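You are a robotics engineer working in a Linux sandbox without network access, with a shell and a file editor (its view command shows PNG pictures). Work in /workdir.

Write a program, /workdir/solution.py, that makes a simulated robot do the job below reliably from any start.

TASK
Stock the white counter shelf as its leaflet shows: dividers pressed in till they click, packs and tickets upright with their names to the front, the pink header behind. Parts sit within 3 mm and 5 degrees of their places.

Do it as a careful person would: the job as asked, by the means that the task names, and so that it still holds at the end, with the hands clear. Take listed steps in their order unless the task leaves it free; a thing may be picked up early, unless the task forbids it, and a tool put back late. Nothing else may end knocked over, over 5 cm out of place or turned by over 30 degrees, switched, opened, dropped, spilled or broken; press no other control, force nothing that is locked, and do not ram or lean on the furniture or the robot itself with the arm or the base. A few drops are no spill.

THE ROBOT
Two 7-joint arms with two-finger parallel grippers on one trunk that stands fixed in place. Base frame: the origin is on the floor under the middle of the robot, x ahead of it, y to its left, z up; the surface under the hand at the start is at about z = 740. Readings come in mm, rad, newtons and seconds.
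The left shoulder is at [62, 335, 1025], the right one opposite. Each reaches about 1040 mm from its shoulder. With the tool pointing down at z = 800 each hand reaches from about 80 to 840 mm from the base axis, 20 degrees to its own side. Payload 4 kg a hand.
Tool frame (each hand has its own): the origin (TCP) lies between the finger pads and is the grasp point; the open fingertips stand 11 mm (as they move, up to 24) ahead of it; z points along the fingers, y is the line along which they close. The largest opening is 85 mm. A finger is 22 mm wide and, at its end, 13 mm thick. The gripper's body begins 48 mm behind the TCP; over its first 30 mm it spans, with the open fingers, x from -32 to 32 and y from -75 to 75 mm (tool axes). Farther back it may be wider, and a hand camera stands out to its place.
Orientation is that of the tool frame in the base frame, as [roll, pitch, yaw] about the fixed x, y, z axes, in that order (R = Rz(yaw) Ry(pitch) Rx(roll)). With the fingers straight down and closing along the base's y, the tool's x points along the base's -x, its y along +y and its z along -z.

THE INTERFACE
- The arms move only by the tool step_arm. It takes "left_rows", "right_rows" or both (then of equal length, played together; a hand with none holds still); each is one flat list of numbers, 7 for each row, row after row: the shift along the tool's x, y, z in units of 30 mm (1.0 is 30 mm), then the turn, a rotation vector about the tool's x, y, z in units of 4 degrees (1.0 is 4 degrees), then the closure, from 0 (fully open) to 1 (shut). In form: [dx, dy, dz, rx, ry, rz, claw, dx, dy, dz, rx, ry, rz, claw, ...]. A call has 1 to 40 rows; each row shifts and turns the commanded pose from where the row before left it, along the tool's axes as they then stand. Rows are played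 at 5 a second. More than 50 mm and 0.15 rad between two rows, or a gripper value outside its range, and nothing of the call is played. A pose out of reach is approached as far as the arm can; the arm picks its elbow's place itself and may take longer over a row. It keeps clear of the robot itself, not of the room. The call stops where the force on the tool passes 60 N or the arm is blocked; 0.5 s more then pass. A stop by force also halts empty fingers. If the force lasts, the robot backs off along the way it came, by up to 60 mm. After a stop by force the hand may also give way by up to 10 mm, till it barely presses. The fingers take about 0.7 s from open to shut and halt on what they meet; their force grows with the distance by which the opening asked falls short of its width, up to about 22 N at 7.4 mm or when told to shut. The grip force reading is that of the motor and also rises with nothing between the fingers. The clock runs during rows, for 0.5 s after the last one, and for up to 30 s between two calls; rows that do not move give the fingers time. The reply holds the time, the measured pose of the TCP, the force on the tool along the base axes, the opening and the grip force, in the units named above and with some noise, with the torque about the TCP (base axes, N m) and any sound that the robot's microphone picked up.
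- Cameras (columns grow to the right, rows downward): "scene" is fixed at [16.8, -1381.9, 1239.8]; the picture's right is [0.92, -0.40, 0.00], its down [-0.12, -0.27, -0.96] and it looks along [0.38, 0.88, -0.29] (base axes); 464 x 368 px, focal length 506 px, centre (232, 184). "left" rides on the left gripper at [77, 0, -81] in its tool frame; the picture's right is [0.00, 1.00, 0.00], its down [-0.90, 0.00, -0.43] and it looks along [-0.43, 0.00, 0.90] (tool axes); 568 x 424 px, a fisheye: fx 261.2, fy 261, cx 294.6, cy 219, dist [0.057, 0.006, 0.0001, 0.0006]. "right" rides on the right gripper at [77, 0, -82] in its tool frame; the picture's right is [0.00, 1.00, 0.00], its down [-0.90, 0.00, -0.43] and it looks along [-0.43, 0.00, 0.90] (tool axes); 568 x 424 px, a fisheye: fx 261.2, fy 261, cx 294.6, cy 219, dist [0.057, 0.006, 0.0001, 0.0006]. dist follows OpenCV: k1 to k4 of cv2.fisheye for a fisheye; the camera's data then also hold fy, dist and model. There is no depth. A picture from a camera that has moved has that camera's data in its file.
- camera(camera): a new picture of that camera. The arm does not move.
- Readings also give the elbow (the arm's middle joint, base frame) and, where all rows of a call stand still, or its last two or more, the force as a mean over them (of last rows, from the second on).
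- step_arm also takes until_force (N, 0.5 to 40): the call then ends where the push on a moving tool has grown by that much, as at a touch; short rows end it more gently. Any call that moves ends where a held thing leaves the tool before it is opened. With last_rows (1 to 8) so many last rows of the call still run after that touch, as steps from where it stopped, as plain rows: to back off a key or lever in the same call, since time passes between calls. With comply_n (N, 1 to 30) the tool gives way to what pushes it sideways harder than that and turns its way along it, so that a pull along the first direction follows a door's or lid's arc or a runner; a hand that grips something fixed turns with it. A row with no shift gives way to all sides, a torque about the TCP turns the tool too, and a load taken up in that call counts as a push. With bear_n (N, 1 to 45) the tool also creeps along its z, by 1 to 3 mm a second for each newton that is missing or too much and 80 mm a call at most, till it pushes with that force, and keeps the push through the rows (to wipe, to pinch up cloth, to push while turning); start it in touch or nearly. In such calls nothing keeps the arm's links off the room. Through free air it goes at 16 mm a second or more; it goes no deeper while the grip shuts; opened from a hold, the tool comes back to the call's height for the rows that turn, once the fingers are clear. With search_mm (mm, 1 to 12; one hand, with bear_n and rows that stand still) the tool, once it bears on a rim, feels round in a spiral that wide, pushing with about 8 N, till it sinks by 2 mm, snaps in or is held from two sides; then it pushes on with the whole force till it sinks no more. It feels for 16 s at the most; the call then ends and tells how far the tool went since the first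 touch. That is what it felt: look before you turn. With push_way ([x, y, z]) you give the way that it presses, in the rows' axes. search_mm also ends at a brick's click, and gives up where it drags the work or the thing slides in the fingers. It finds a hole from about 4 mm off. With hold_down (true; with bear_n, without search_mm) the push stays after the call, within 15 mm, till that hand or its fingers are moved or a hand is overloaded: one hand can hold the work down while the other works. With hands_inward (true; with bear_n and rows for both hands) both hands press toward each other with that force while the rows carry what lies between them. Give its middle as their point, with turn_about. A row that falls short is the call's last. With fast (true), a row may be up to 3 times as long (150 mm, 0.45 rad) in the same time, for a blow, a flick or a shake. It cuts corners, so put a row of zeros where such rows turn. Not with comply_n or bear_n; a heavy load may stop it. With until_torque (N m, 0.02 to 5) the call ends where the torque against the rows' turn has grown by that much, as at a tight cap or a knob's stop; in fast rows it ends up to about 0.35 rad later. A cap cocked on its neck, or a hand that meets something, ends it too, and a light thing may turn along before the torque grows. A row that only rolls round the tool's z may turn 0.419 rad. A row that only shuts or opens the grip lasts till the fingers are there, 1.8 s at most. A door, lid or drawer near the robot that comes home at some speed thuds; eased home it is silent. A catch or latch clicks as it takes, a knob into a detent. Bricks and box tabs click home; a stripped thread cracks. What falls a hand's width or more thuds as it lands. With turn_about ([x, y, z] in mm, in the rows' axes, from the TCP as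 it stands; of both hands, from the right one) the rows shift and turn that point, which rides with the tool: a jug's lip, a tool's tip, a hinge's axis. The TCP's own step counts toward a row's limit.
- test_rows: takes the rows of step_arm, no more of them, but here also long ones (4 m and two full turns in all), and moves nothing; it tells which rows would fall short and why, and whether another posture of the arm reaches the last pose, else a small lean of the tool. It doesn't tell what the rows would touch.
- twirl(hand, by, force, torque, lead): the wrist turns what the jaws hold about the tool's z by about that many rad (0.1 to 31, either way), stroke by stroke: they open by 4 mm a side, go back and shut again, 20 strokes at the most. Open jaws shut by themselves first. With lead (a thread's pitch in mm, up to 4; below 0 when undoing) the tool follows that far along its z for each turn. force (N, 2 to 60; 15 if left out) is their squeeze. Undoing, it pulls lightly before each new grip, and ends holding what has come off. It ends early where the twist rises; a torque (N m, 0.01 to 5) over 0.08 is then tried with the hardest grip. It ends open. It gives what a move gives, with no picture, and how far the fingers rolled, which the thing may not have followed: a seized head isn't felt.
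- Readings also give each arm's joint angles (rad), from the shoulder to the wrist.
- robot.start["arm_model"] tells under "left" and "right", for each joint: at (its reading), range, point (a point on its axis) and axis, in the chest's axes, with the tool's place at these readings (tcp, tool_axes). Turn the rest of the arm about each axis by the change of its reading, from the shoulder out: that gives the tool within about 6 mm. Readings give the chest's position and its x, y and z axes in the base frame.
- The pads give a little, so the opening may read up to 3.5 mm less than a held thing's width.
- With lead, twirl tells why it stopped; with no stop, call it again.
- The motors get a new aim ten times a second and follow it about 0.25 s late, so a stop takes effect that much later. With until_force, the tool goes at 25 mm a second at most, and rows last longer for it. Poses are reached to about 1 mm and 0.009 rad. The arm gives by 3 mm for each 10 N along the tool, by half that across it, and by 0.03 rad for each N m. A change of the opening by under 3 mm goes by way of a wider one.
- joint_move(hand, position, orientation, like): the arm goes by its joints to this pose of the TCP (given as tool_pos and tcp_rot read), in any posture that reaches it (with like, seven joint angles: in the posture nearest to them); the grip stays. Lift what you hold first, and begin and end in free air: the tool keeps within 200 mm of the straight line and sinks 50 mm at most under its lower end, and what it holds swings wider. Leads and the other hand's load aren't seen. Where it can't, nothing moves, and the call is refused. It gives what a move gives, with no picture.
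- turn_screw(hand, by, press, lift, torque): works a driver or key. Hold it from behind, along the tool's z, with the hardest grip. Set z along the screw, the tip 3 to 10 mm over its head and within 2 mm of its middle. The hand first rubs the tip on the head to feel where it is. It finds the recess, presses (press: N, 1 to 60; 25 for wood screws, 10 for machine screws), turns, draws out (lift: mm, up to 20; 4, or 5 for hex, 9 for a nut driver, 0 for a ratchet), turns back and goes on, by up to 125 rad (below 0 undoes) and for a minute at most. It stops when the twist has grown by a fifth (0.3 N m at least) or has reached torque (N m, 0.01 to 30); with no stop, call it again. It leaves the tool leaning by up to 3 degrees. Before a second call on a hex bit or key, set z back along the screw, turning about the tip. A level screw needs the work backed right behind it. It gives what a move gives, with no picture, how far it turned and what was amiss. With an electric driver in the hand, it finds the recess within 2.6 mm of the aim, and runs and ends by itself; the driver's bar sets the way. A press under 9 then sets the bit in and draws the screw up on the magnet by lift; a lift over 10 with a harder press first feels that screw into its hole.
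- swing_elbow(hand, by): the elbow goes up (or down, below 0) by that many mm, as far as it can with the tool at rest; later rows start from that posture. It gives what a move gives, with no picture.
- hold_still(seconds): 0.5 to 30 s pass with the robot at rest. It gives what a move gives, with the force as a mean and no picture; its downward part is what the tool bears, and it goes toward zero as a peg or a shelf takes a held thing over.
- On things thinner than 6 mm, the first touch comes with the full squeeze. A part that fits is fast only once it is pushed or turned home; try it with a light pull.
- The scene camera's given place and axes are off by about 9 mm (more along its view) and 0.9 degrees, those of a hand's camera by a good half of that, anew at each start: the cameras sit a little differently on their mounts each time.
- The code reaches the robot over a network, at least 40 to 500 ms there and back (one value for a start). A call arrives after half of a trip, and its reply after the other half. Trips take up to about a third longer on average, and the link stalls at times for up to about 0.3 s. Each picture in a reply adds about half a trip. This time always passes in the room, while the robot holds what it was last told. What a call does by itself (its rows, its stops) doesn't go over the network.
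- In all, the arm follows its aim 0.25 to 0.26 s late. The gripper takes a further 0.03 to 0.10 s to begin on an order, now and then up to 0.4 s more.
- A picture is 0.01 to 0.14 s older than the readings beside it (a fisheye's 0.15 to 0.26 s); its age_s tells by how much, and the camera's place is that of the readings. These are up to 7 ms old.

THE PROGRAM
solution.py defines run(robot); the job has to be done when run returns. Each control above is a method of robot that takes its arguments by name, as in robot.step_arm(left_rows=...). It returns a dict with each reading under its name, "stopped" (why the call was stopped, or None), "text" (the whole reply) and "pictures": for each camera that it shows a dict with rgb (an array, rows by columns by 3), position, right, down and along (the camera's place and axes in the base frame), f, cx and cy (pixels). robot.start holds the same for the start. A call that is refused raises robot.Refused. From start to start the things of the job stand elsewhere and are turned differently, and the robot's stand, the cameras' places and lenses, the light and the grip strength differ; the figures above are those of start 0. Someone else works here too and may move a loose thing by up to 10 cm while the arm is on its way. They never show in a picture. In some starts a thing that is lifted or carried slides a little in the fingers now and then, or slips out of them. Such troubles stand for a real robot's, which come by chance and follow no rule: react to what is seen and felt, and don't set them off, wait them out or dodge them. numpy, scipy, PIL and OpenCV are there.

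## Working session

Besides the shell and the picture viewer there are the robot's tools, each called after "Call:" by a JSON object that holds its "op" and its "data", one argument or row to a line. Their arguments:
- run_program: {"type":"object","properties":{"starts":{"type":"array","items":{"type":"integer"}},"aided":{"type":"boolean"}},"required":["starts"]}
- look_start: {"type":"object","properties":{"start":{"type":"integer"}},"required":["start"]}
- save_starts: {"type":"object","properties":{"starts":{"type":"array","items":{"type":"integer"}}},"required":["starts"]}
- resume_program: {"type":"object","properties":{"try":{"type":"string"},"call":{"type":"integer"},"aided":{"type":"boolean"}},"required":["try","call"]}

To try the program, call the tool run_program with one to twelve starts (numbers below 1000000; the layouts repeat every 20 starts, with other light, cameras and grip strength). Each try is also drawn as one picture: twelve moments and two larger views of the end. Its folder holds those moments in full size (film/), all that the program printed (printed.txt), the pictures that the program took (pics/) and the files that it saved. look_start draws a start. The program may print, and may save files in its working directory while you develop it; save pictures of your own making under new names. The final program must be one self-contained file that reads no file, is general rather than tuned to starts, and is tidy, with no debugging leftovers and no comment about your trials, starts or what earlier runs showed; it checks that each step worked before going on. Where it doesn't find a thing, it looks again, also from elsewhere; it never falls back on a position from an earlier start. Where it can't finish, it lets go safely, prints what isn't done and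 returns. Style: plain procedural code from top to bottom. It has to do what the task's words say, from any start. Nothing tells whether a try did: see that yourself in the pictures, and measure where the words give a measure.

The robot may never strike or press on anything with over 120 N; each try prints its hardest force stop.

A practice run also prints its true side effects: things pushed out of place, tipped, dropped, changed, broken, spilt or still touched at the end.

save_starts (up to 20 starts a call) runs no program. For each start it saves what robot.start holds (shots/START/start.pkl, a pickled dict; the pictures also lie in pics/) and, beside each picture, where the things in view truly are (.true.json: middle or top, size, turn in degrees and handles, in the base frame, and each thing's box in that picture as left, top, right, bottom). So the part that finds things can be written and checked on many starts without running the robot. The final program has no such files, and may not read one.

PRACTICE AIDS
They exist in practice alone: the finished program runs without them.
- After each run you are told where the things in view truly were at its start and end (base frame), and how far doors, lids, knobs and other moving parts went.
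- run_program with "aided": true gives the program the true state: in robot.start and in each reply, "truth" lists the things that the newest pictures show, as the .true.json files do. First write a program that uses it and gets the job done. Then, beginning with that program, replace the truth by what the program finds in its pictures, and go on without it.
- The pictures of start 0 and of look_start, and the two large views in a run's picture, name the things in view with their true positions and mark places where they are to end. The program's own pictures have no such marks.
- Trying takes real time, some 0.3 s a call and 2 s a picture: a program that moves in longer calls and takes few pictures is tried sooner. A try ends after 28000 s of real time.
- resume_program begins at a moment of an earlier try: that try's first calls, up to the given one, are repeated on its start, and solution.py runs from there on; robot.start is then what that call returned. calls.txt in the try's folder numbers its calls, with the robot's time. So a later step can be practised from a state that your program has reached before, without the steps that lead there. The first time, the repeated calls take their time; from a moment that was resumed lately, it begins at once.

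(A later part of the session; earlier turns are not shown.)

```bash
cd /workdir; cat dev/p3_room.py; cat dev/p4_find.py
```

```text
# The room as far as it is known. Each thing has a kind, a colour and a pose. A part also gets a place,
# and while it is carried, the hand and its pose in that hand's tool frame.

shelf = {'kind': 'shelf', 'colour': 'white'}
fixtures = [{'kind': 'table', 'colour': 'wood', 'pose': shift(z=TABLE)}]
parts = []
work_area = np.zeros((2, 3))
PARKED = {'right': pointing_down(380, -480, 1020, -60), 'left': pointing_down(330, 430, 1020, 55)}
MAP_ORIGIN, MAP_CELL, MAP_SIZE = np.array([0, -900]), 3.0, (350, 600)
CARRY_HEIGHT, CARRY_GAP = 40.0, 18.0


def name(part):
    return part['kind'] if part['kind'] == 'divider' else f"{part['colour']} {part['kind']}"


def places_of(part):
    """The places that the leaflet shows for such a part, in the shelf's frame, in the order of filling."""
    u = LANES.get(part['colour'])
    return {'divider': [(96, 0, 37), (0, 0, 37), (-96, 0, 37)], 'pack': [(u, 29, 55.75), (u, -29, 55.75)],
            'ticket': [(u, -75, 29)], 'header': [(0, 68, 106)]}[part['kind']]


def all_but(part=None):
    return [thing for thing in fixtures + parts if thing is not part and not thing.get('lost')]


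def box_corners(kind, pose):
    return apply(pose, np.concatenate([corners(b) for b in BOXES[kind]]))


def bottom(kind, pose):
    return box_corners(kind, pose)[:, 2].min()


@lru_cache
def gripper_points(width):
    camera, wrist = box(38, 100, -28, 28, -125, -68), box(-46, 46, -46, 46, -330, -150)
    return np.concatenate([lattice(b, 6 if b[1, 2] > -50 else 16) for b in gripper_boxes(width) + [camera, wrist]])


def clearance(points, things):
    """How near the points come to any of the things, of which none counts as thinner than 9 mm; below zero inside one."""
    nearest = 60.0
    for thing in things:
        local = apply(inv(thing['pose']), points)
        low, high = local.min(0), local.max(0)
        for b in BOXES[thing['kind']]:
            b = grown(b, (9 - b[1] + b[0]).clip(0) / 2)
            if np.maximum(b[0] - high, low - b[1]).max() < nearest:
                beyond = np.maximum(b[0] - local, local - b[1])
                nearest = min(nearest, (norm(beyond.clip(0), axis=1) + beyond.max(1).clip(max=0)).min())
    return nearest


def room_for(width, poses, things):
    return min(clearance(apply(T, gripper_points(round(width))), things) for T in poses)


def travel(hand, goal):
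    """Takes the empty hand to the goal, above everything and, where the leaflet is in the way, in front of it."""
    if hand in wound_up:
        unwind(hand)
    here, width = tool(hand), asked_opening[hand]
    if max(apart(here, goal)) < 15:
        return move(hand, goal)
    tallest = max([TABLE + 92] + [box_corners(part['kind'], part['pose'])[:, 2].max() for part in parts])
    ends = [shift(z=max(0, tallest + 15 - apply(T, gripper_points(round(width)))[:, 2].min())) @ T for T in (here, goal)]
    for back in (0, 60, 120):
        stops = [ends[0]] + [shift(-back) @ T for T in ends if back] + [ends[1]]
        if room_for(width, way_through(hand, stops, 45)[2::2] + ends, [f for f in fixtures if f['kind'] == 'leaflet']) > 5:
            break
    else:
        stops = ends
    move(hand, *stops, goal)


def unwind(hand):
    """An arm that has fallen short or passed a part over may have turned its wrist or elbow the other way round."""
    wound_up.remove(hand)
    with suppress(Mishap):
        travel(hand, PARKED[hand])
    take_posture(hand, PARKED[hand])


def make_way_for(hand):
    """Parks the other hand."""
    other = HANDS[1 - HANDS.index(hand)]
    if apart(tool(other), PARKED[other])[0] > 20:
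        travel(other, PARKED[other])


def map_cells(points):
    return np.clip(np.round((points[..., :2] - MAP_ORIGIN) / MAP_CELL).astype(np.int32), 0, np.subtract(MAP_SIZE, 1))


def skyline(things):
    """A map of how high the things stand above the table."""
    heights = np.zeros(MAP_SIZE, np.float32)
    blocks = [apply(thing['pose'], corners(b)) for thing in things for b in BOXES[thing['kind']]]
    for block in sorted(blocks, key=lambda block: block[:, 2].max()):
        cv2.fillConvexPoly(heights, cv2.convexHull(map_cells(block)[:, ::-1].copy()), block[:, 2].max() - TABLE)
    return heights


def beneath(heights, footprint, margin):
    """The map of the greatest height under a footprint, for each place of its origin."""
    cells = np.round(footprint[:, 1::-1] / MAP_CELL).astype(np.int32)
    pad = round(margin / MAP_CELL)
    half = abs(cells).max() + pad
    kernel = np.zeros((2 * half + 1,) * 2, np.uint8)
    cv2.fillConvexPoly(kernel, cv2.convexHull(cells + half), 1)
    return cv2.dilate(heights, cv2.dilate(kernel, cv2.getStructuringElement(cv2.MORPH_ELLIPSE, (2 * pad + 1,) * 2)))


def route(part, goal):
    """Poses of the tool that bring the held part to the goal, round things rather than high over them.

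    The way has two straight legs; the part is turned where they meet."""
    kind, hand, held = part['kind'], part['hand'], part['held']
    ends = tool(hand) @ held, goal
    load = np.r_[box_corners(kind, np.eye(4)), apply(inv(held), corners(centred(22, opening(hand) + 26, 0)))]
    heights = skyline(all_but(part))
    bends = np.r_[[T[:3, 3] for T in ends], lattice(work_area, 15)]
    cost, levels = 0, []
    for T in ends:
        line = T[:3, 3] + np.linspace(0, 1, 120)[:, None, None] * (bends - T[:3, 3])
        under = beneath(heights, load @ T[:3, :3].T, 4)[tuple(map_cells(line).T)].max(1)
        levels.append(np.maximum(under + CARRY_GAP, CARRY_HEIGHT))
        there = np.tile(T @ inv(held), (len(bends), 1, 1))
        there[:, :2, 3] += (bends - T[:3, 3])[:, :2]
        cost = cost + (norm((bends - T[:3, 3])[:, :2], axis=1) + 30) * levels[-1] + 1e6 * ~in_reach(hand, there)
    swept = np.concatenate([apply(turn('z', angle), load @ T[:3, :3].T) for T in ends for angle in range(0, 360, 15)])
    if apart(*ends)[1] > 3:
        levels.append(np.maximum(beneath(heights, swept, 6)[tuple(map_cells(bends).T)] + CARRY_GAP, levels[1]))
    best = (cost + 150 * levels[-1]).argmin()
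    first, second, turning = (levels[i][best] for i in (0, 1, -1))
    stops = [(0, ends[0][:3, 3], first), (0, bends[best], first), (0, bends[best], turning), (1, bends[best], turning),
             (1, bends[best], second), (1, goal[:3, 3], second)]
    poses = []
    for end, (x, y, _), level in stops:
        T = ends[end]
        pose = shift(x - T[0, 3], y - T[1, 3], TABLE + level - bottom(kind, T)) @ T @ inv(held)
        if not poses or max(apart(pose, poses[-1])) > 0.5:
            poses.append(pose)
    note('route', name(part), bends[best][:2], first, turning, second)
    return poses + [goal @ inv(held)]


# Finding things.

READY = {'left': pointing_down(450, 250, 1020, 20), 'right': pointing_down(450, -230, 1020, -20)}
ON_THE_LEVEL, ANY_WAY = [10, 10, 0, 0, 0, 0.2], [10, 10, 10, 0.2, 0.2, 0.2]
IN_RACKS, RACK_FLOOR, RACK_PITCH = ('ticket', 'header'), 8.0, 75.0

# Places to look from, as x and y from the shelf, height above the table and heading.
SHELF_VIEWS = {'left': [(0, 130, 150, 10), (0, 150, 160, 90), (-50, 170, 170, 180)],
               'right': [(0, -110, 150, -20), (0, 90, 150, 0), (-20, 100, 150, -90), (-50, 0, 170, -180), (0, -130, 160, -90)]}
# Parts of the table: the hand that looks, the area from the shelf, what may stand there, and the views.
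AREAS = [('left', box(-200, 230, 180, 520, 0, 0), 'pack',
          [(0, 420, 200, 90), (90, 330, 200, 30), (-60, 350, 200, 30), (-40, 250, 200, 270)]),
         ('right', box(-200, 230, -500, -180, 0, 0), 'pack',
          [(-40, -260, 200, -270), (0, -450, 200, -90), (110, -350, 200, -30), (-60, -330, 200, -30)]),
         ('right', box(-290, -100, -460, -200, RACK_FLOOR, RACK_FLOOR), 'header',
          [(-230, -320, 170, -30), (-190, -290, 170, -140), (-190, -340, 170, -180)]),
         ('right', box(-290, -100, -190, 120, 0, 0), 'divider',
          [(-180, 70, 150, -270), (-180, -150, 150, -90), (-180, -30, 150, -20)]),
         ('right', box(-290, -130, 20, 360, RACK_FLOOR, RACK_FLOOR), 'ticket',
          [(-220, 70, 120, 0), (-220, 170, 120, 0), (-220, 270, 120, 0)])]
STOCK = [('pack', colour) for colour in LANES] * 2 + [('header', 'pink')] + [('ticket', 'mixed')] * 4 + [('divider', 'black')] * 3


def view_from(hand, x, y, height, yaw):
    """A picture from this place, or from as near to it as the arm and the things around allow."""
    T = pointing_down(x, y, TABLE + height, yaw)
    for _ in range(40):
        excess = wrist_turn(hand, T) - np.clip(wrist_turn(hand, T), 4 - WRIST_RANGE, WRIST_RANGE - 4)
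        T = T @ turn('z', excess)
        if not reaches(hand, T):
            T = shift(*unit(T[:2, 3] - SHOULDER[hand][:2]) * (12 if extension(hand, T) < 400 else -12)) @ T
        elif room_for(asked_opening[hand], [T], all_but()) < 15:
            T = shift(-8, 0, 12) @ T
        else:
            break
    with suppress(Mishap):
        travel(hand, T)
    return look(hand)


def views_by_shelf(hand, places, offset=(0, 0, 0)):
    make_way_for(hand)
    x, y = shelf['pose'][:2, 3]
    return [view_from(hand, *np.add((x + dx, y + dy, height), offset), yaw) for dx, dy, height, yaw in places]


def standing(kind, headings=range(0, 180, 12)):
    """Upright poses over the origin."""
    return [turn('z', angle) @ shift(z=SIZE.get(kind, CORE[kind])[2] / 2) for angle in headings]


def lying(kind):
    """Poses over the origin in which a part lies that has fallen over."""
    sides = [turn(axis, 90) for axis in {'divider': 'y', 'pack': 'xy'}.get(kind, 'x')]
    return [turn('z', angle) @ shift(z=-bottom(kind, side)) @ side for side in sides for angle in range(0, 180, 12)]


def find_leaflet(views):
    """The leaflet leans back behind the shelf; its lower part shows as grey between wood."""
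    spots = lattice(box(85, 175, -200, 200, 0, 0), 5) + shelf['pose'][:3, 3]
    poses = np.array([shift(*spot) for spot in spots]) @ turn('z', -90) @ turn('x', -30)
    maps = colour_maps(GREYS, views, [shelf])
    paper = [box(160, 202, 0, 0, 5, 60), box(0, 200, 0, 0, 3, 15)]
    around = [box(208, 250, 0, 0, 5, 60), box(0, 200, 0, 0, -15, -3)]
    scores = sum(sign * mean_colour(maps, poses, lattice(b, 8) * [side, 1, 1])[0]
                 for sign, boxes in ((1, paper), (-1, around)) for b in boxes for side in (-1, 1))
    note('leaflet', poses[scores.argmax()][:2, 3] - shelf['pose'][:2, 3], scores.max())
    return {'kind': 'leaflet', 'colour': 'mixed', 'pose': shift(-5) @ poses[scores.argmax()]}


def find_shelf(hand, seen):
    """Measures the shelf's pose, and with it how this hand's camera sits; gives the views that served for it."""
    spots = lattice(box(350, 750, -400, 150, TABLE, TABLE), 12)
    for attempt in range(3):
        guesses = [shelf.get('pose')]
        if attempt or 'pose' not in shelf:
            found = search('shelf', colour_maps(['white'], seen, []), spots, standing('shelf', range(-130, -49, 10)), count=6)
            guesses = [shift(z=TABLE - pose[2, 3]) @ pose for _, pose in found]
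            shelf['pose'] = guesses[0]
            fixtures[1:] = shelf, find_leaflet(seen)
        views = views_by_shelf(hand, SHELF_VIEWS[hand], (-15 * attempt, 0, 20 * attempt))
        for pose in guesses:
            for _ in range(2):
                pose, quality = fit_shelf(views, pose, calibrate=True)
            note('shelf', hand, pose[:2, 3], heading(pose), quality, mount[hand][:3, 3], 1000 * rotvec(mount[hand]))
            if quality > 0.74:
                shelf['pose'] = pose
                fixtures[1:] = shelf, find_leaflet(seen + views)
                return views
            mount[hand] = np.eye(4)
        seen = seen + [view_from(hand, 430, y, 300, heading(READY[hand])) for y in (-200, 0)]
    raise Mishap('the shelf was not found')


def rack_for(part, pose):
    in_rack = part['kind'] in IN_RACKS and tilt(pose) < 10 and abs(bottom(part['kind'], pose) - TABLE - RACK_FLOOR) < 1.5
    return [{'kind': part['kind'] + ' rack', 'colour': 'wood', 'pose': pose}] * int(in_rack)


def likely_side(part, views, pose):
    """Tells a part's sides apart by its print, by a pack's stripe, and by the way it stood and would topple."""
    last = part.get('pose', shelf['pose'])
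    toppled = unit((pose - last)[:3, 3] * [1, 1, 0]) + [0, 0, 1]
    score = 0.1 * pose[:3, 0] @ last[:3, 0] + 0.03 * pose[:3, 2] @ toppled
    if 'face' in part:
        score += print_match(part, pose, views, unseen=0.35)
    if part['kind'] == 'pack':
        return score * ('pose' in part) + stripe_scores(part, views, pose[None])[0]
    return 3 * score * (part['kind'] in IN_RACKS)


def overlap(part, pose):
    """The share of the part that would lie inside other things in this pose; slots and grooves may hold some of it."""
    points = apply(pose, lattice(centred(*CORE[part['kind']]), 8))
    inside = {thing['kind']: False for thing in all_but(part)}
    for thing in all_but(part):
        inside[thing['kind']] |= hidden(points, points + 0.01, thing['pose'], BOXES[thing['kind']], -2)
    return sum(max(0, mask.mean() - 0.4 * (kind in ('shelf', part['kind'] + ' rack'))) for kind, mask in inside.items())


def fit_card(part, views, pose):
    """A standing card's outline and crease are easily taken for each other, so it is fitted from several starts."""
    others = all_but(part) + rack_for(part, pose)
    fits = [fit_part(part, views, pose @ shift(y=dv), [2, 2, 0, 0, 0, 0.03], others, within=2) for dv in (0, 1.5, -1.5, 3, -3)]
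    return max(fits, key=lambda fit: fit[1])


def best_match(part, views, spots, rests, loose=False):
    """Searches for a part by its colour and fits its outline; gives how well it matches, and its pose."""
    others, fits = all_but(part), []
    for other in others:
        if other['kind'] in SIZE:
            spots = spots[(norm(spots[:, :2] - other['pose'][:2, 3], axis=1) > 25) | (spots[:, 2] > other['pose'][2, 3] + 20)]
    found = search(part['kind'], colour_maps(colours_of(part), views, others), spots, rests, loose)
    for score, pose in [(score, pose) for score, pose in found[:2] if score > found[0][0] - 0.15]:
        spun = pose @ twist(np.r_[0, 0, 0, np.pi * upward_axis(pose)])
        for guess in [pose, spun] + [pose @ HALF_TURN, spun @ HALF_TURN] * int(tilt(pose) > 45 and part['kind'] != 'divider'):
            fitted, quality = fit_part(part, views, guess, ANY_WAY if loose else ON_THE_LEVEL, others + rack_for(part, guess))
            if part['kind'] in IN_RACKS and not loose:
                fitted, quality = fit_card(part, views, fitted)
            quality *= max(0, 1 - 2.5 * overlap(part, fitted)) * (clearance(fitted[None, :3, 3], others) > -2)
            fits.append((score + quality + likely_side(part, views, fitted), score, quality, fitted))
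    _, score, quality, pose = max(fits, key=lambda fit: fit[0])
    note('match', name(part), loose, pose[:3, 3], heading(pose), tilt(pose), score, quality, np.array([fit[0] for fit in fits]))
    return np.sqrt(max(0, score) * quality), pose


def next_in_rack(part, views):
    """The tickets stand in a row, so each further one is looked for beside those already found."""
    known = [other['pose'] for other in parts if other['kind'] == 'ticket']
    maps, matches = colour_maps(colours_of(part), views, all_but(part)), [(0, known[0])]
    for guess in [pose @ shift(side * RACK_PITCH) for pose in known for side in (-1, 1)]:
        if min(apart(guess, pose)[0] for pose in known) > RACK_PITCH / 2:
            pose, quality = fit_card(part, views, guess)
            matches.append((0.15 + np.sqrt(max(0, contrast(maps, 'ticket', pose[None])[0]) * quality), pose))
    note('row', np.array([match[0] for match in matches]))
    return max(matches, key=lambda match: match[0])


def find_standing(part, areas, margin):
    """Looks for a part where and how such parts stand at first; gives how well it matches, and its pose."""
    kind = part['kind']
    if kind == 'ticket' and not margin and any(other['kind'] == kind for other in parts):
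        return next_in_rack(part, areas[-1])
    spread, step = (12, 6) if kind in IN_RACKS else (48, 12) if kind == 'divider' and not margin else (90, 12)
    rests = standing(kind, range(-90 - spread, -89 + spread, step))
    matches = [best_match(part, views, lattice(grown(area, [margin, margin, 0]) + shelf['pose'][:3, 3], 4 if kind == 'ticket' else 7), rests)
               for (_, area, there, _), views in zip(AREAS, areas) if there == kind]
    return max(matches, key=lambda match: match[0])


def read_prints(areas):
    """Notes what the printed faces look like, and gives the tickets their colours by comparing them."""
    for part in [part for part in parts if part['kind'] != 'divider']:
        views = showing(part, part['pose'], [view for area, views in zip(AREAS, areas) if area[2] == part['kind'] for view in views])
        if not views and part['kind'] in IN_RACKS:
            views = showing(part, part['pose'], look_around(*part['pose'][:2, 3], 130))
        twins = [other for other in parts if part['kind'] == 'pack' and name(other) == name(part) and 'face' not in other]
        for each in ([part] + twins) * bool(views):
            each['face'] = face_tones(part['kind'], views[0], part['pose'][None])[0]
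    if any('face' not in part for part in parts if part['kind'] in IN_RACKS):
        raise Mishap('a card cannot be read')
    tickets = [part for part in parts if part['kind'] == 'ticket']
    for colour, weights in (('yellow', [0, 1, 0]), ('blue', [-1, -1, 0]), ('white', [0, 0, 1]), ('black', [0, 0, -1])):
        tickets.sort(key=lambda ticket: ticket['face'].mean((0, 1)) @ weights)
        tickets.pop()['colour'] = colour


def survey():
    """Finds the shelf, the leaflet and all parts."""
    for hand, T in READY.items():
        asked_opening[hand], mount[hand] = FULL_OPENING, np.eye(4)
        take_posture(hand, T)
    overview = [look(hand) for hand in HANDS]
    from_left = find_shelf('left', overview)
    find_shelf('right', overview + from_left)
    mount['left'] = np.eye(4)
    for _ in range(2):
        _, quality = fit_shelf(from_left, shelf['pose'], calibrate=True, doubt=0.5)
    note('left again', quality, mount['left'][:3, 3], 1000 * rotvec(mount['left']))
    areas, missing = [[] for _ in AREAS], list(STOCK)
    for attempt, offset in enumerate([(0, 0, 0), (-40, 50, 40), (40, -50, 20)]):
        for (hand, _, kind, places), views in zip(AREAS, areas):
            if kind in dict(missing):
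                views += views_by_shelf(hand, places, offset)
        for kind, colour in list(missing):
            part = {'kind': kind, 'colour': colour, 'place': None, 'hand': None, 'done': False, 'mishaps': 0, 'blocked': []}
            match, part['pose'] = find_standing(part, areas, 40 * attempt)
            if match > 0.52 - 0.04 * attempt:
                missing.remove((kind, colour))
                parts.append(part)
                fixtures.extend(rack_for(part, part['pose']))
    if missing:
        raise Mishap('not found: ' + ', '.join(name({'kind': kind, 'colour': colour}) for kind, colour in missing))
    read_prints(areas)
    middles = np.array([thing['pose'][:3, 3] for thing in parts + [shelf]])
    work_area[:] = box(middles[:, 0].min() + 20, shelf['pose'][0, 3] + 70, middles[:, 1].min(), middles[:, 1].max(), TABLE, TABLE)


def look_around(x, y, height):
    """Pictures of a spot from four sides."""
    hand = 'right' if y < 0 or extension('right', pointing_down(x, y, TABLE + 140, 0)) < 700 else 'left'
    make_way_for(hand)
    set_opening(hand, FULL_OPENING)
    headings = bearing(hand, shift(x, y)) + np.array([45, 135, 225, 315])
    if wrist_turn(hand, tool(hand)) > 0:
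        headings = headings[::-1]
    return [view_from(hand, *apply(shift(x, y) @ turn('z', yaw), [-30, 0, 0])[:2], height, yaw) for yaw in headings]


def by_the_pockets(part, views, middle):
    """Against the stocked shelf a ticket's colour tells little, so there it is looked for by its print."""
    anchor = shelf['pose'] @ shift(apply(inv(shelf['pose']), [*middle, 0])[0], -82, 25)
    maps, matches = colour_maps(colours_of(part), views, all_but(part)), [(0, anchor)]
    for pose in search_print(part, views, anchor):
        shown = showing(part, pose, views)
        if shown:
            _, pose = climb(lambda poses: print_scores(part, shown, poses) + 0.2 * contrast(maps, 'ticket', poses),
                            pose, True, (3, 3, 2, 2, 1.5, 1, 1, 0.6, 0.4))
            matches.append((print_scores(part, shown, pose[None])[0] * (1 - 2.5 * overlap(part, pose)), pose))
            note('by print', pose[:3, 3], heading(pose), tilt(pose), len(shown), matches[-1][0])
    return max(matches, key=lambda match: match[0])


def in_the_shelf(part, views):
    """At its place in the shelf a card is best known by its print, and a white pack by its stripe and its edges."""
    guess = shelf['pose'] @ shift(*part['place'])
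    if part['kind'] in IN_RACKS:
        return print_match(part, guess, views), guess
    spots = np.array([guess @ shift(*spot) for spot in lattice(box(-9, 9, -70, 10, 0, 0), 2)])
    poses = np.concatenate([spots @ turn('z', angle) for angle in range(-24, 25, 4)])
    pose, quality = fit_part(part, views, poses[stripe_scores(part, views, poses).argmax()], ON_THE_LEVEL, all_but(part), within=4)
    note('white on white', pose[:3, 3], heading(pose), quality)
    return 0.9 * quality, pose


def find_near(part, views, middle, reach):
    """Looks for a part that may stand, lie or lean, on the table, in the shelf or on top of other things."""
    kind = part['kind']
    spots = lattice(box(-reach, reach, -reach, reach, TABLE, TABLE), 7) + [*middle, 0]
    spots = spots[(spots[:, :2] > work_area[0, :2] - [95, 145]).all(1)]
    spots[:, 2] += np.minimum(skyline([shelf])[tuple(map_cells(spots).T)], 20)
    places = np.array([*apply(shelf['pose'], places_of(part)), *(f['pose'][:3, 3] for f in fixtures if f['kind'] == kind + ' rack')])
    level = best_match(part, views, np.r_[spots, places - standing(kind)[0][:3, 3]], standing(kind))
    if part['place'] and norm(places[0, :2] - middle) < 130 and (kind in IN_RACKS or part['colour'] == 'white'):
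        level = max(level, in_the_shelf(part, views), key=lambda match: match[0])
    if kind == 'pack':
        level = max(level, best_match(part, views, spots, lying(kind)), key=lambda match: match[0])
    rise = np.outer(TABLE + skyline(all_but(part))[tuple(map_cells(spots).T)] - spots[:, 2], [0, 0, 1])
    raised = [(spots + fraction * rise)[(25 < rise[:, 2]) & (rise[:, 2] < 100)] for fraction in (0.5, 1)]
    loose = best_match(part, views, np.concatenate([spots, *raised]), standing(kind) + lying(kind), loose=True)
    if kind == 'ticket':
        loose = max(loose, by_the_pockets(part, views, middle), key=lambda match: match[0])
    if level[0] > loose[0] - 0.05:
        return level
    return loose[0], levelled(loose[1]) if tilt(loose[1]) < 3 else loose[1]


def knocked_neighbours(part, views, middle):
    """The loose parts round a spot that are no longer seen where they stood."""
    near = [other for other in parts if other is not part and not other['done'] and norm(other['pose'][:2, 3] - middle) < 125]
    fits = [fit_part(other, views, other['pose'], ON_THE_LEVEL, all_but(other), within=3) for other in near]
    note('neighbours', [(name(o), round(q, 2), np.round(apart(T, o['pose']), 1).tolist()) for o, (T, q) in zip(near, fits)])
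    return [other for other, (pose, quality) in zip(near, fits) if quality < 0.5 or max(apart(pose, other['pose'])) > 4]


def find_again(part):
    """Looks for a part that is not where it was, first near there and then farther off; it may have upset others."""
    middle = part['pose'][:2, 3]
    for height, reach in ((150, 130), (130, 50), (240, 280), (140, 50)):
        views = look_around(*middle, height)
        part['lost'] = True
        upset = knocked_neighbours(part, views, middle) if reach == 130 else []
        for other in upset:
            other['lost'] = True
        match, pose = find_near(part, views, middle, reach)
        note('again', name(part), pose[:3, 3], heading(pose), tilt(pose), match, truth_error(part, pose))
        found = match > (0.6 if reach > 50 else 0.5) and norm(pose[:2, 3] - middle) < 75
        middle = (pose if reach > 50 else part['pose'])[:2, 3]
        part.update(lost=False, pose=pose if found or match > 0.7 else part['pose'])
        for other in upset:
            match, pose = find_near(other, views, other['pose'][:2, 3], 100)
            note('upset', name(other), pose[:3, 3], heading(pose), tilt(pose), match, truth_error(other, pose))
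            other.update(lost=False, pose=pose if match > 0.55 else other['pose'])
        if found:
            return
    raise Mishap(f'the {name(part)} was not found')
```

```bash
cd /workdir; sed -n 1,330p dev/p5_job.py
```

```text
# Gripping.

# For each kind: the turn that lays the fingers' line across the part, its width there, the room that the
# open fingers may leave, and places for the TCP in the part's frame with the tool's lean, the best first.
GRIPS = {'divider': (90, 3.0, (20, 11), [(0, 0, 22, 0), (0, 20, 22, 0), (0, -20, 22, 0), (0, 0, 22, 15), (0, 0, 22, -15)]),
         'pack': (0, 43.5, (18, 10, 5), [(0, 0, 38, 0), (18, 0, 38, 0), (-18, 0, 38, 0), (0, 0, 38, 15), (0, 0, 38, -15)]),
         'ticket': (90, 56.0, (9,), [(0, -3.5, 18, 0), (0, -3.5, 27, 0), (0, -8, 18, 0)]),
         'header': (0, 4.0, (20, 9), [(0, 0, 24, 0), (0, 0, 38, 0)] + [(x, 0, z, 0) for x in (24, -24, 48, -48) for z in (24, 38)])}
# How far from its middle a fallen part may be taken so that there is room for the other hand.
ASIDE = {'divider': (40, 29, 50), 'pack': (26,), 'ticket': (0,), 'header': (50, 72)}
HOVER = {'divider': 40, 'pack': 36, 'ticket': 36, 'header': 44}


def has_fallen(pose):
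    return upward_axis(pose)[2] == 0


def upright_grips(kind):
    """Ways to hold a part from its top. A grip has the tool's pose in the part's frame, and the reverse once it is held."""
    across, width, spares, points = GRIPS[kind]
    grips = []
    for (i, (x, y, z, lean)), (j, spare), half in product(enumerate(points), enumerate(spares), (0, 180)):
        T = shift(x, y, z) @ turn('z', across + half) @ DOWN @ turn('y', lean * (-1 if half else 1))
        grips.append({'pose': T, 'held': inv(T), 'width': width, 'opening': width + spare, 'slack': 0, 'cost': 0.3 * i + 0.15 * j})
    return grips


def side_grips(kind, pose, offsets):
    """Ways to take a fallen part across its height, rather with the fingers level, to which the part then turns.

    At a thin part the fingertips go down to what it lies on."""
    up, width, grips = upward_axis(pose), SIZE[kind][2], []
    along, lean = np.cross(up, [0, 0, 1]), np.arctan2(pose[2, 2], pose[2, :3] @ up)
    thickness, length = abs(up) @ CORE[kind], abs(along) @ CORE[kind]
    for k, frame in enumerate([twist(np.r_[0, 0, 0, along * lean]), np.eye(4)]):
        level = (box_corners(kind, inv(frame)) @ up).min() - 1 if thickness < 10 else thickness / 2 - 20
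        for (i, offset), spare, side, half in product(enumerate(offsets), (12, 6), (-1, 1), (-1, 1)):
            T = shift(*up * (level + fingertip(width + spare)) + along * side * offset * (length > 50))
            T[:3, :3] = np.c_[along * half, [0, 0, half], -up]
            grips.append({'pose': frame @ T, 'held': inv(T), 'width': width, 'opening': width + spare,
                          'slack': (4 + 14 * abs(lean)) * (thickness < 10), 'cost': 0.2 * i + 0.6 * (spare < 12) + 1.5 * k})
    return grips


def usable_grips(hand, part, pose, offsets):
    """The grips that this hand can reach and has room for with the part in this pose, each with a score."""
    kind, others, usable = part['kind'], all_but(part), []
    for grip in side_grips(kind, pose, offsets) if has_fallen(pose) else upright_grips(kind):
        T = pose @ grip['pose']
        if tilt(T) > 125 and reaches(hand, T, T @ shift(z=-HOVER[kind])):
            room = min(room_for(width, [T @ shift(z=-grip['slack'] - fingertip(width) + fingertip(grip['opening']))], others)
                       for width in (grip['opening'], grip['width']))
            failures = sum(max(apart(T, blocked)) < 5 for blocked in part['blocked'])
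            score = min(room, 4) + 0.02 * min(room, 30) + 5 - grip['cost'] - 0.002 * abs(wrist_turn(hand, T)) - 2 * failures
            if room > -2 and score > 0:
                usable.append({**grip, 'hand': hand, 'score': score})
    return usable


def next_grip(part, pose):
    """The best grip for the part's next step, with the goal, or None.

    The right hand takes an upright part for its seat; the left hand takes a fallen one, without a goal, to pass it over."""
    if has_fallen(pose):
        choices = [(grip['score'], grip, None) for grip in usable_grips('left', part, pose, ASIDE[part['kind']])]
    else:
        choices = []
        for grip, seat in product(usable_grips('right', part, pose, None), seats(part)):
            end = seat @ inv(grip['held'])
            if reaches('right', end, shift(z=30) @ end):
                before, after = wrist_turn('right', pose @ grip['pose']), wrist_turn('right', end)
                choices.append((grip['score'] - 0.002 * abs(after) - 0.0002 * abs(after - before), grip, seat))
    return max(choices, key=lambda choice: choice[0])[1:] if choices else None


def best_fit(part, views, guesses, give, within=4, about=None):
    """The best of the fine fits from several guesses; the first has a small lead."""
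    fits = [fit_part(part, views, guess, give, all_but(part), within, about) for guess in guesses]
    note('fits', np.array([f[1] for f in fits]))
    return max(fits, key=lambda fit: fit[1] + 0.08 * (fit is fits[0]))


def look_before_grip(hand, part, grip):
    """Brings the open hand just over the part and measures where it is now."""
    kind = part['kind']
    make_way_for(hand)
    set_opening(hand, grip['opening'])
    for _ in range(3):
        before = part['pose']
        travel(hand, before @ grip['pose'] @ shift(z=-HOVER[kind]))
        views, across = [look(hand)], (before @ grip['pose'])[:2, 0 if kind == 'ticket' else 1]
        guesses = [shift(*across * step) @ before for step in (0, 3, -3)]
        if kind == 'pack':
            pose, quality = fit_part(part, views, before, ON_THE_LEVEL, all_but(part))
        elif kind == 'header' and not has_fallen(before):
            pose, quality = best_fit(part, views, guesses, [0.7, 5, 0, 0, 0, 0.05], about=before)
        else:
            pose, quality = best_fit(part, views, guesses, ON_THE_LEVEL)
        score = contrast(colour_maps(colours_of(part), views, all_but(part)), kind, pose[None])[0]
        note('hover', name(part), (inv(before) @ pose)[:3, 3], heading(inv(before) @ pose), quality, score, truth_error(part, pose))
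        if quality < 0.5:
            raise Mishap(f'the {name(part)} is not where it was')
        part['pose'] = pose
        if max(apart(pose, before)) < 3.5:
            return


def holds(hand, width):
    return max(0.5 * width, width - 5) < opening(hand) < width + 4


def check_held(part):
    part['pose'] = tool(part['hand']) @ part['held']
    if not holds(part['hand'], part['width']):
        raise Mishap(f'the {name(part)} is not in the fingers')


def close_on(hand, part, grip):
    """Goes the last way to the grip and shuts the fingers; gives the part's pose in the tool frame."""
    T = part['pose'] @ grip['pose']
    if not feel(hand, T, 5, 2 if grip['slack'] else 4):
        settle(hand, T)
    elif apart(tool(hand), T)[0] > grip['slack'] + 1:
        part['blocked'].append(T)
        raise Mishap(f'the fingers met something at the {name(part)}')
    off = inv(tool(hand)) @ T
    set_opening(hand, 0)
    note('closed', name(part), hand, off[:3, 3], opening(hand), reading[hand + '_ft_force'])
    if not holds(hand, grip['width']):
        part['blocked'].append(T)
        set_opening(hand, min(opening(hand) + 9, grip['opening']))
        raise Mishap(f'the fingers missed the {name(part)}')
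    return twist([off[0, 3], 0, off[2, 3], 0, rotvec(off)[1], 0]) @ grip['held']


def pick_up(part, grip, goal):
    hand = grip['hand']
    look_before_grip(hand, part, grip)
    part.update(held=close_on(hand, part, grip), hand=hand, goal=goal, width=grip['width'],
                sure=tilt(part['pose']) < 0.5, pressed=False)
    check_held(part)


def carry(part, goal):
    move(part['hand'], *route(part, goal), speed=30)
    check_held(part)


def let_go(part):
    """Opens the fingers a little and draws them back off the part."""
    check_held(part)
    hand, part['hand'] = part['hand'], None
    set_opening(hand, part['width'] + (4.5 if part['kind'] == 'pack' else 9))
    move(hand, tool(hand) @ shift(z=-38), speed=6)


def set_down(part, pose):
    """Lowers the part until it stands; it may have slid down in the fingers on its way."""
    hand, aim = part['hand'], pose @ inv(part['held'])
    if not feel(hand, shift(z=13) @ aim, 5, 3):
        settle(hand, shift(z=13) @ aim, 0.6)
    touched = feel(hand, shift(z=-7) @ aim, 3, 1)
    gap = tool(hand)[2, 3] - aim[2, 3]
    note('set down', touched, (inv(pose) @ tool(hand) @ part['held'])[:3, 3], truth_error(part, pose))
    if not touched or gap > 22:
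        raise Mishap(f'the {name(part)} does not stand where it should')
    part['held'] = inv(tool(hand)) @ shift(z=-gap) @ tool(hand) @ part['held']
    let_go(part)


def free_poses(part):
    """Poses in which the part would rest on the bare table within easy reach of the next hand; near and roomy ones first."""
    kind, heights, found = part['kind'], skyline(all_but(part)), []
    spots = lattice(work_area, 15)
    spots = spots[abs(norm(spots[:, :2] - SHOULDER['left' if has_fallen(part['pose']) else 'right'][:2], axis=1) - 490) < 190]
    for angle, margin in product((0, 30, -30, 60, -60, 90, -90), (32, 14)):
        rest = turn('z', angle) @ shift(*-part['pose'][:3, 3]) @ levelled(part['pose'])
        rest = shift(z=-bottom(kind, rest)) @ rest
        free = spots[beneath(heights, box_corners(kind, rest), margin)[tuple(map_cells(spots).T)] < 1]
        found += [(norm(spot - part['pose'][:3, 3]) + 0.3 * abs(angle) - 8 * margin, shift(*spot) @ rest) for spot in free]
    return [pose for _, pose in sorted(found, key=lambda item: item[0])[:400:2]]


def free_goal(part, grips):
    """One of these grips with a pose on the table that it can bring the part to, for a better grip there; or None."""
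    for goal in free_poses(part) if grips else []:
        for grip in grips:
            T = goal @ inv(grip['held'])
            if reaches(grip['hand'], T, shift(z=40) @ T) and room_for(grip['opening'], [shift(z=7) @ T], all_but(part)) > 0:
                if next_grip(part, goal):
                    return grip, goal
                break
    return None


def choose_free_goal(part):
    """Gives the held part a goal on the table, from where it can be taken anew."""
    choice = free_goal(part, [{'hand': part['hand'], 'held': part['held'], 'opening': part['width'] + 9}])
    if not choice:
        raise Mishap(f'there is no room for the {name(part)}')
    part.update(goal=choice[1], sure=False)


def put_aside(part):
    """Sets the part down on the table; one that did not stand upright before is then looked at anew."""
    carry(part, shift(z=25) @ part['goal'])
    set_down(part, part['goal'])
    if not part['sure']:
        find_again(part)


def drag(part, way):
    """Presses the shut fingertips lightly on the part's top and draws it along."""
    middle = part['pose'][:2, 3]
    points = apply(part['pose'], np.concatenate([lattice(b, 4) for b in BOXES[part['kind']]]))
    height = points[norm(points[:, :2] - middle, axis=1) < 15, 2].max() + fingertip(0)
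    choices = [(-1, None, None)]
    for hand, yaw in product(HANDS, range(0, 360, 45)):
        T = pointing_down(*middle, height, heading(shelf['pose']) + yaw)
        room = room_for(0, [shift(*fraction * way) @ T for fraction in (0, 0.5, 1)], all_but(part))
        if room > 0 and reaches(hand, T, shift(*way) @ T, shift(z=30) @ T):
            choices.append((min(room, 8) + 3 * (hand == 'right') + (yaw % 90 == 0) - abs(wrist_turn(hand, T)) / 160, hand, T))
    _, hand, top = max(choices, key=lambda choice: choice[0])
    if not hand:
        raise Mishap(f'no hand can get at the {name(part)}')
    make_way_for(hand)
    set_opening(hand, 0)
    travel(hand, shift(z=14) @ top)
    settle(hand, shift(z=14) @ top)
    if not feel(hand, shift(z=-10) @ top, 2.5, 2):
        raise Mishap(f'the {name(part)} is not where it was')
    start = tool(hand)
    take(robot.step_arm(**{hand + '_rows': rows_through(hand, way_through(hand, [shift(*way) @ start], 3))}, bear_n=3, comply_n=8))
    note('dragged', name(part), way, (start - top)[:3, 3], (tool(hand) - start)[:3, 3], reading[hand + '_ft_force'], truth_now(part))
    move(hand, shift(z=25) @ tool(hand), speed=6)
    part['pose'] = shift(*way) @ part['pose']


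def way_out(part):
    """The shift over the table that takes the part into the open without running it into anything, or None.

    A standing divider can only be drawn lengthwise; a standing card only by its face, which lays it down."""
    kind, pose = part['kind'], part['pose']
    solid = (skyline(all_but(part)) > bottom(kind, pose) - TABLE + 4).astype(np.uint8)
    gaps = MAP_CELL * (cv2.distanceTransform(1 - solid, cv2.DIST_L2, 3) - cv2.distanceTransform(solid, cv2.DIST_L2, 3))
    points = apply(pose, frame_of(centred(*SIZE[kind]), 6))
    angles = range(0, 360, 30) if kind == 'pack' or tilt(pose) > 10 else (90, 270)
    choices = []
    for angle, length in product(angles, (12, 24, 40, 60)):
        way = length * turn('z', heading(pose) + angle)[:3, 0]
        passed = gaps[tuple(map_cells(points + np.linspace(0, 1, 21)[:, None, None] * way).T)].clip(max=30).T
        end = (pose[:3, 3] + way)[:2]
        astray = norm(end - end.clip(*work_area[:, :2]))
        if passed.min() > min(passed[0].min(), 6) - 4:
            choices.append((passed[-1].min() + passed[-1].mean() - 0.1 * length - 0.7 * astray, way))
    return max(choices, key=lambda choice: choice[0])[1] if choices else None


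def take_hold(part):
    """Picks the part up for its next step or else for a better spot on the table; a hemmed-in part is first drawn out."""
    pose, aside = part['pose'], ASIDE[part['kind']]
    choice = next_grip(part, pose) if has_fallen(pose) or tilt(pose) < (0.5 if part['kind'] == 'pack' else 45) else None
    if not choice:
        grips = [grip for hand in HANDS for grip in usable_grips(hand, part, pose, (0, aside[0] / 2) + aside)]
        choice = free_goal(part, sorted(grips, key=lambda grip: -grip['score'])[:24])
    way = way_out(part) if not choice or len(part['blocked']) > 1 else None
    if way is not None:
        part['blocked'].clear()
        drag(part, way)
        find_again(part)
    elif choice:
        pick_up(part, *choice)
    else:
        raise Mishap(f'no hand can take the {name(part)}')


def room_on_way(part, goals):
    """How near the hand and the part that it holds come to other things on the way through these poses of the tool."""
    poses = way_through(part['hand'], goals, 25)
    load = np.array([apply(T @ part['held'], frame_of(centred(*SIZE[part['kind']]), 15)) for T in poses])
    return min(room_for(FULL_OPENING, poses, all_but(part)), clearance(load.reshape(-1, 3), all_but(part)))


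def offer(part):
    """Holds the part out with the left hand, leaning toward the right one; gives the grip that this can take."""
    left = inv(part['held'])
    grips = sorted(upright_grips(part['kind']), key=lambda grip: grip['cost'] - min(apart(grip['pose'], left)[0], 58))
    grips = [grip for grip in grips if np.allclose(grip['pose'][:3, 3], grips[0]['pose'][:3, 3]) and grip['cost'] == grips[0]['cost']]
    pose = shift(max(420, shelf['pose'][0, 3] - 140), -20, TABLE + 110)
    carry(part, shift(*(pose - part['pose'])[:3, 3]) @ part['pose'])
    for height, azimuth in product((110, 150, 200), (0, -20, 20, -40, 40)):
        ways = apply(turn('z', azimuth), [[0, -1, -1], [0, 1, -1]])
        pose[2, 3], pose[:3, :3] = TABLE + height, Rotation.align_vectors(unit(ways), [left[:3, 2], [0, 0, -1]])[0].as_matrix()
        stops = shift(z=pose[2, 3] - part['pose'][2, 3]) @ tool('left'), pose @ left
        if not (reaches('left', *stops) and room_on_way(part, stops) > 10 and can_move('left', *stops)):
            continue
        for grip in sorted(grips, key=lambda grip: abs(wrist_turn('right', pose @ grip['pose']))):
            T = pose @ grip['pose']
            if room_for(FULL_OPENING, [T], all_but(part)) > 12 and reaches('right', T):
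                move('left', *stops, speed=25)
                check_held(part)
                if can_move('right', T @ shift(z=-80), T):
                    note('meeting', pose[:3, 3], azimuth, grip['pose'][:3, 3], wrist_turn('left', stops[1]), wrist_turn('right', T))
                    return grip
    raise Mishap(f'the hands cannot pass the {name(part)}')


def hand_over(part):
    """Passes a fallen part from the left hand to the right, which takes it by its top and turns it upright."""
    make_way_for('left')
    wound_up.add('left')
    grip = offer(part)
    set_opening('right', grip['opening'])
    clear = part['pose'] @ grip['pose'] @ shift(z=-80)
    travel('right', clear)
    wound_up.add('right')
    try:
        held = close_on('right', part, grip)
    except Mishap:
        set_opening('right', grip['opening'])
        move('right', clear, speed=15)
        raise
    set_opening('left', part['width'] + 12)
    part.update(hand='right', held=held, width=grip['width'])
    move('left', tool('left') @ shift(z=-80), speed=12)
    make_way_for('right')
    check_held(part)
    T = tool('right')
```

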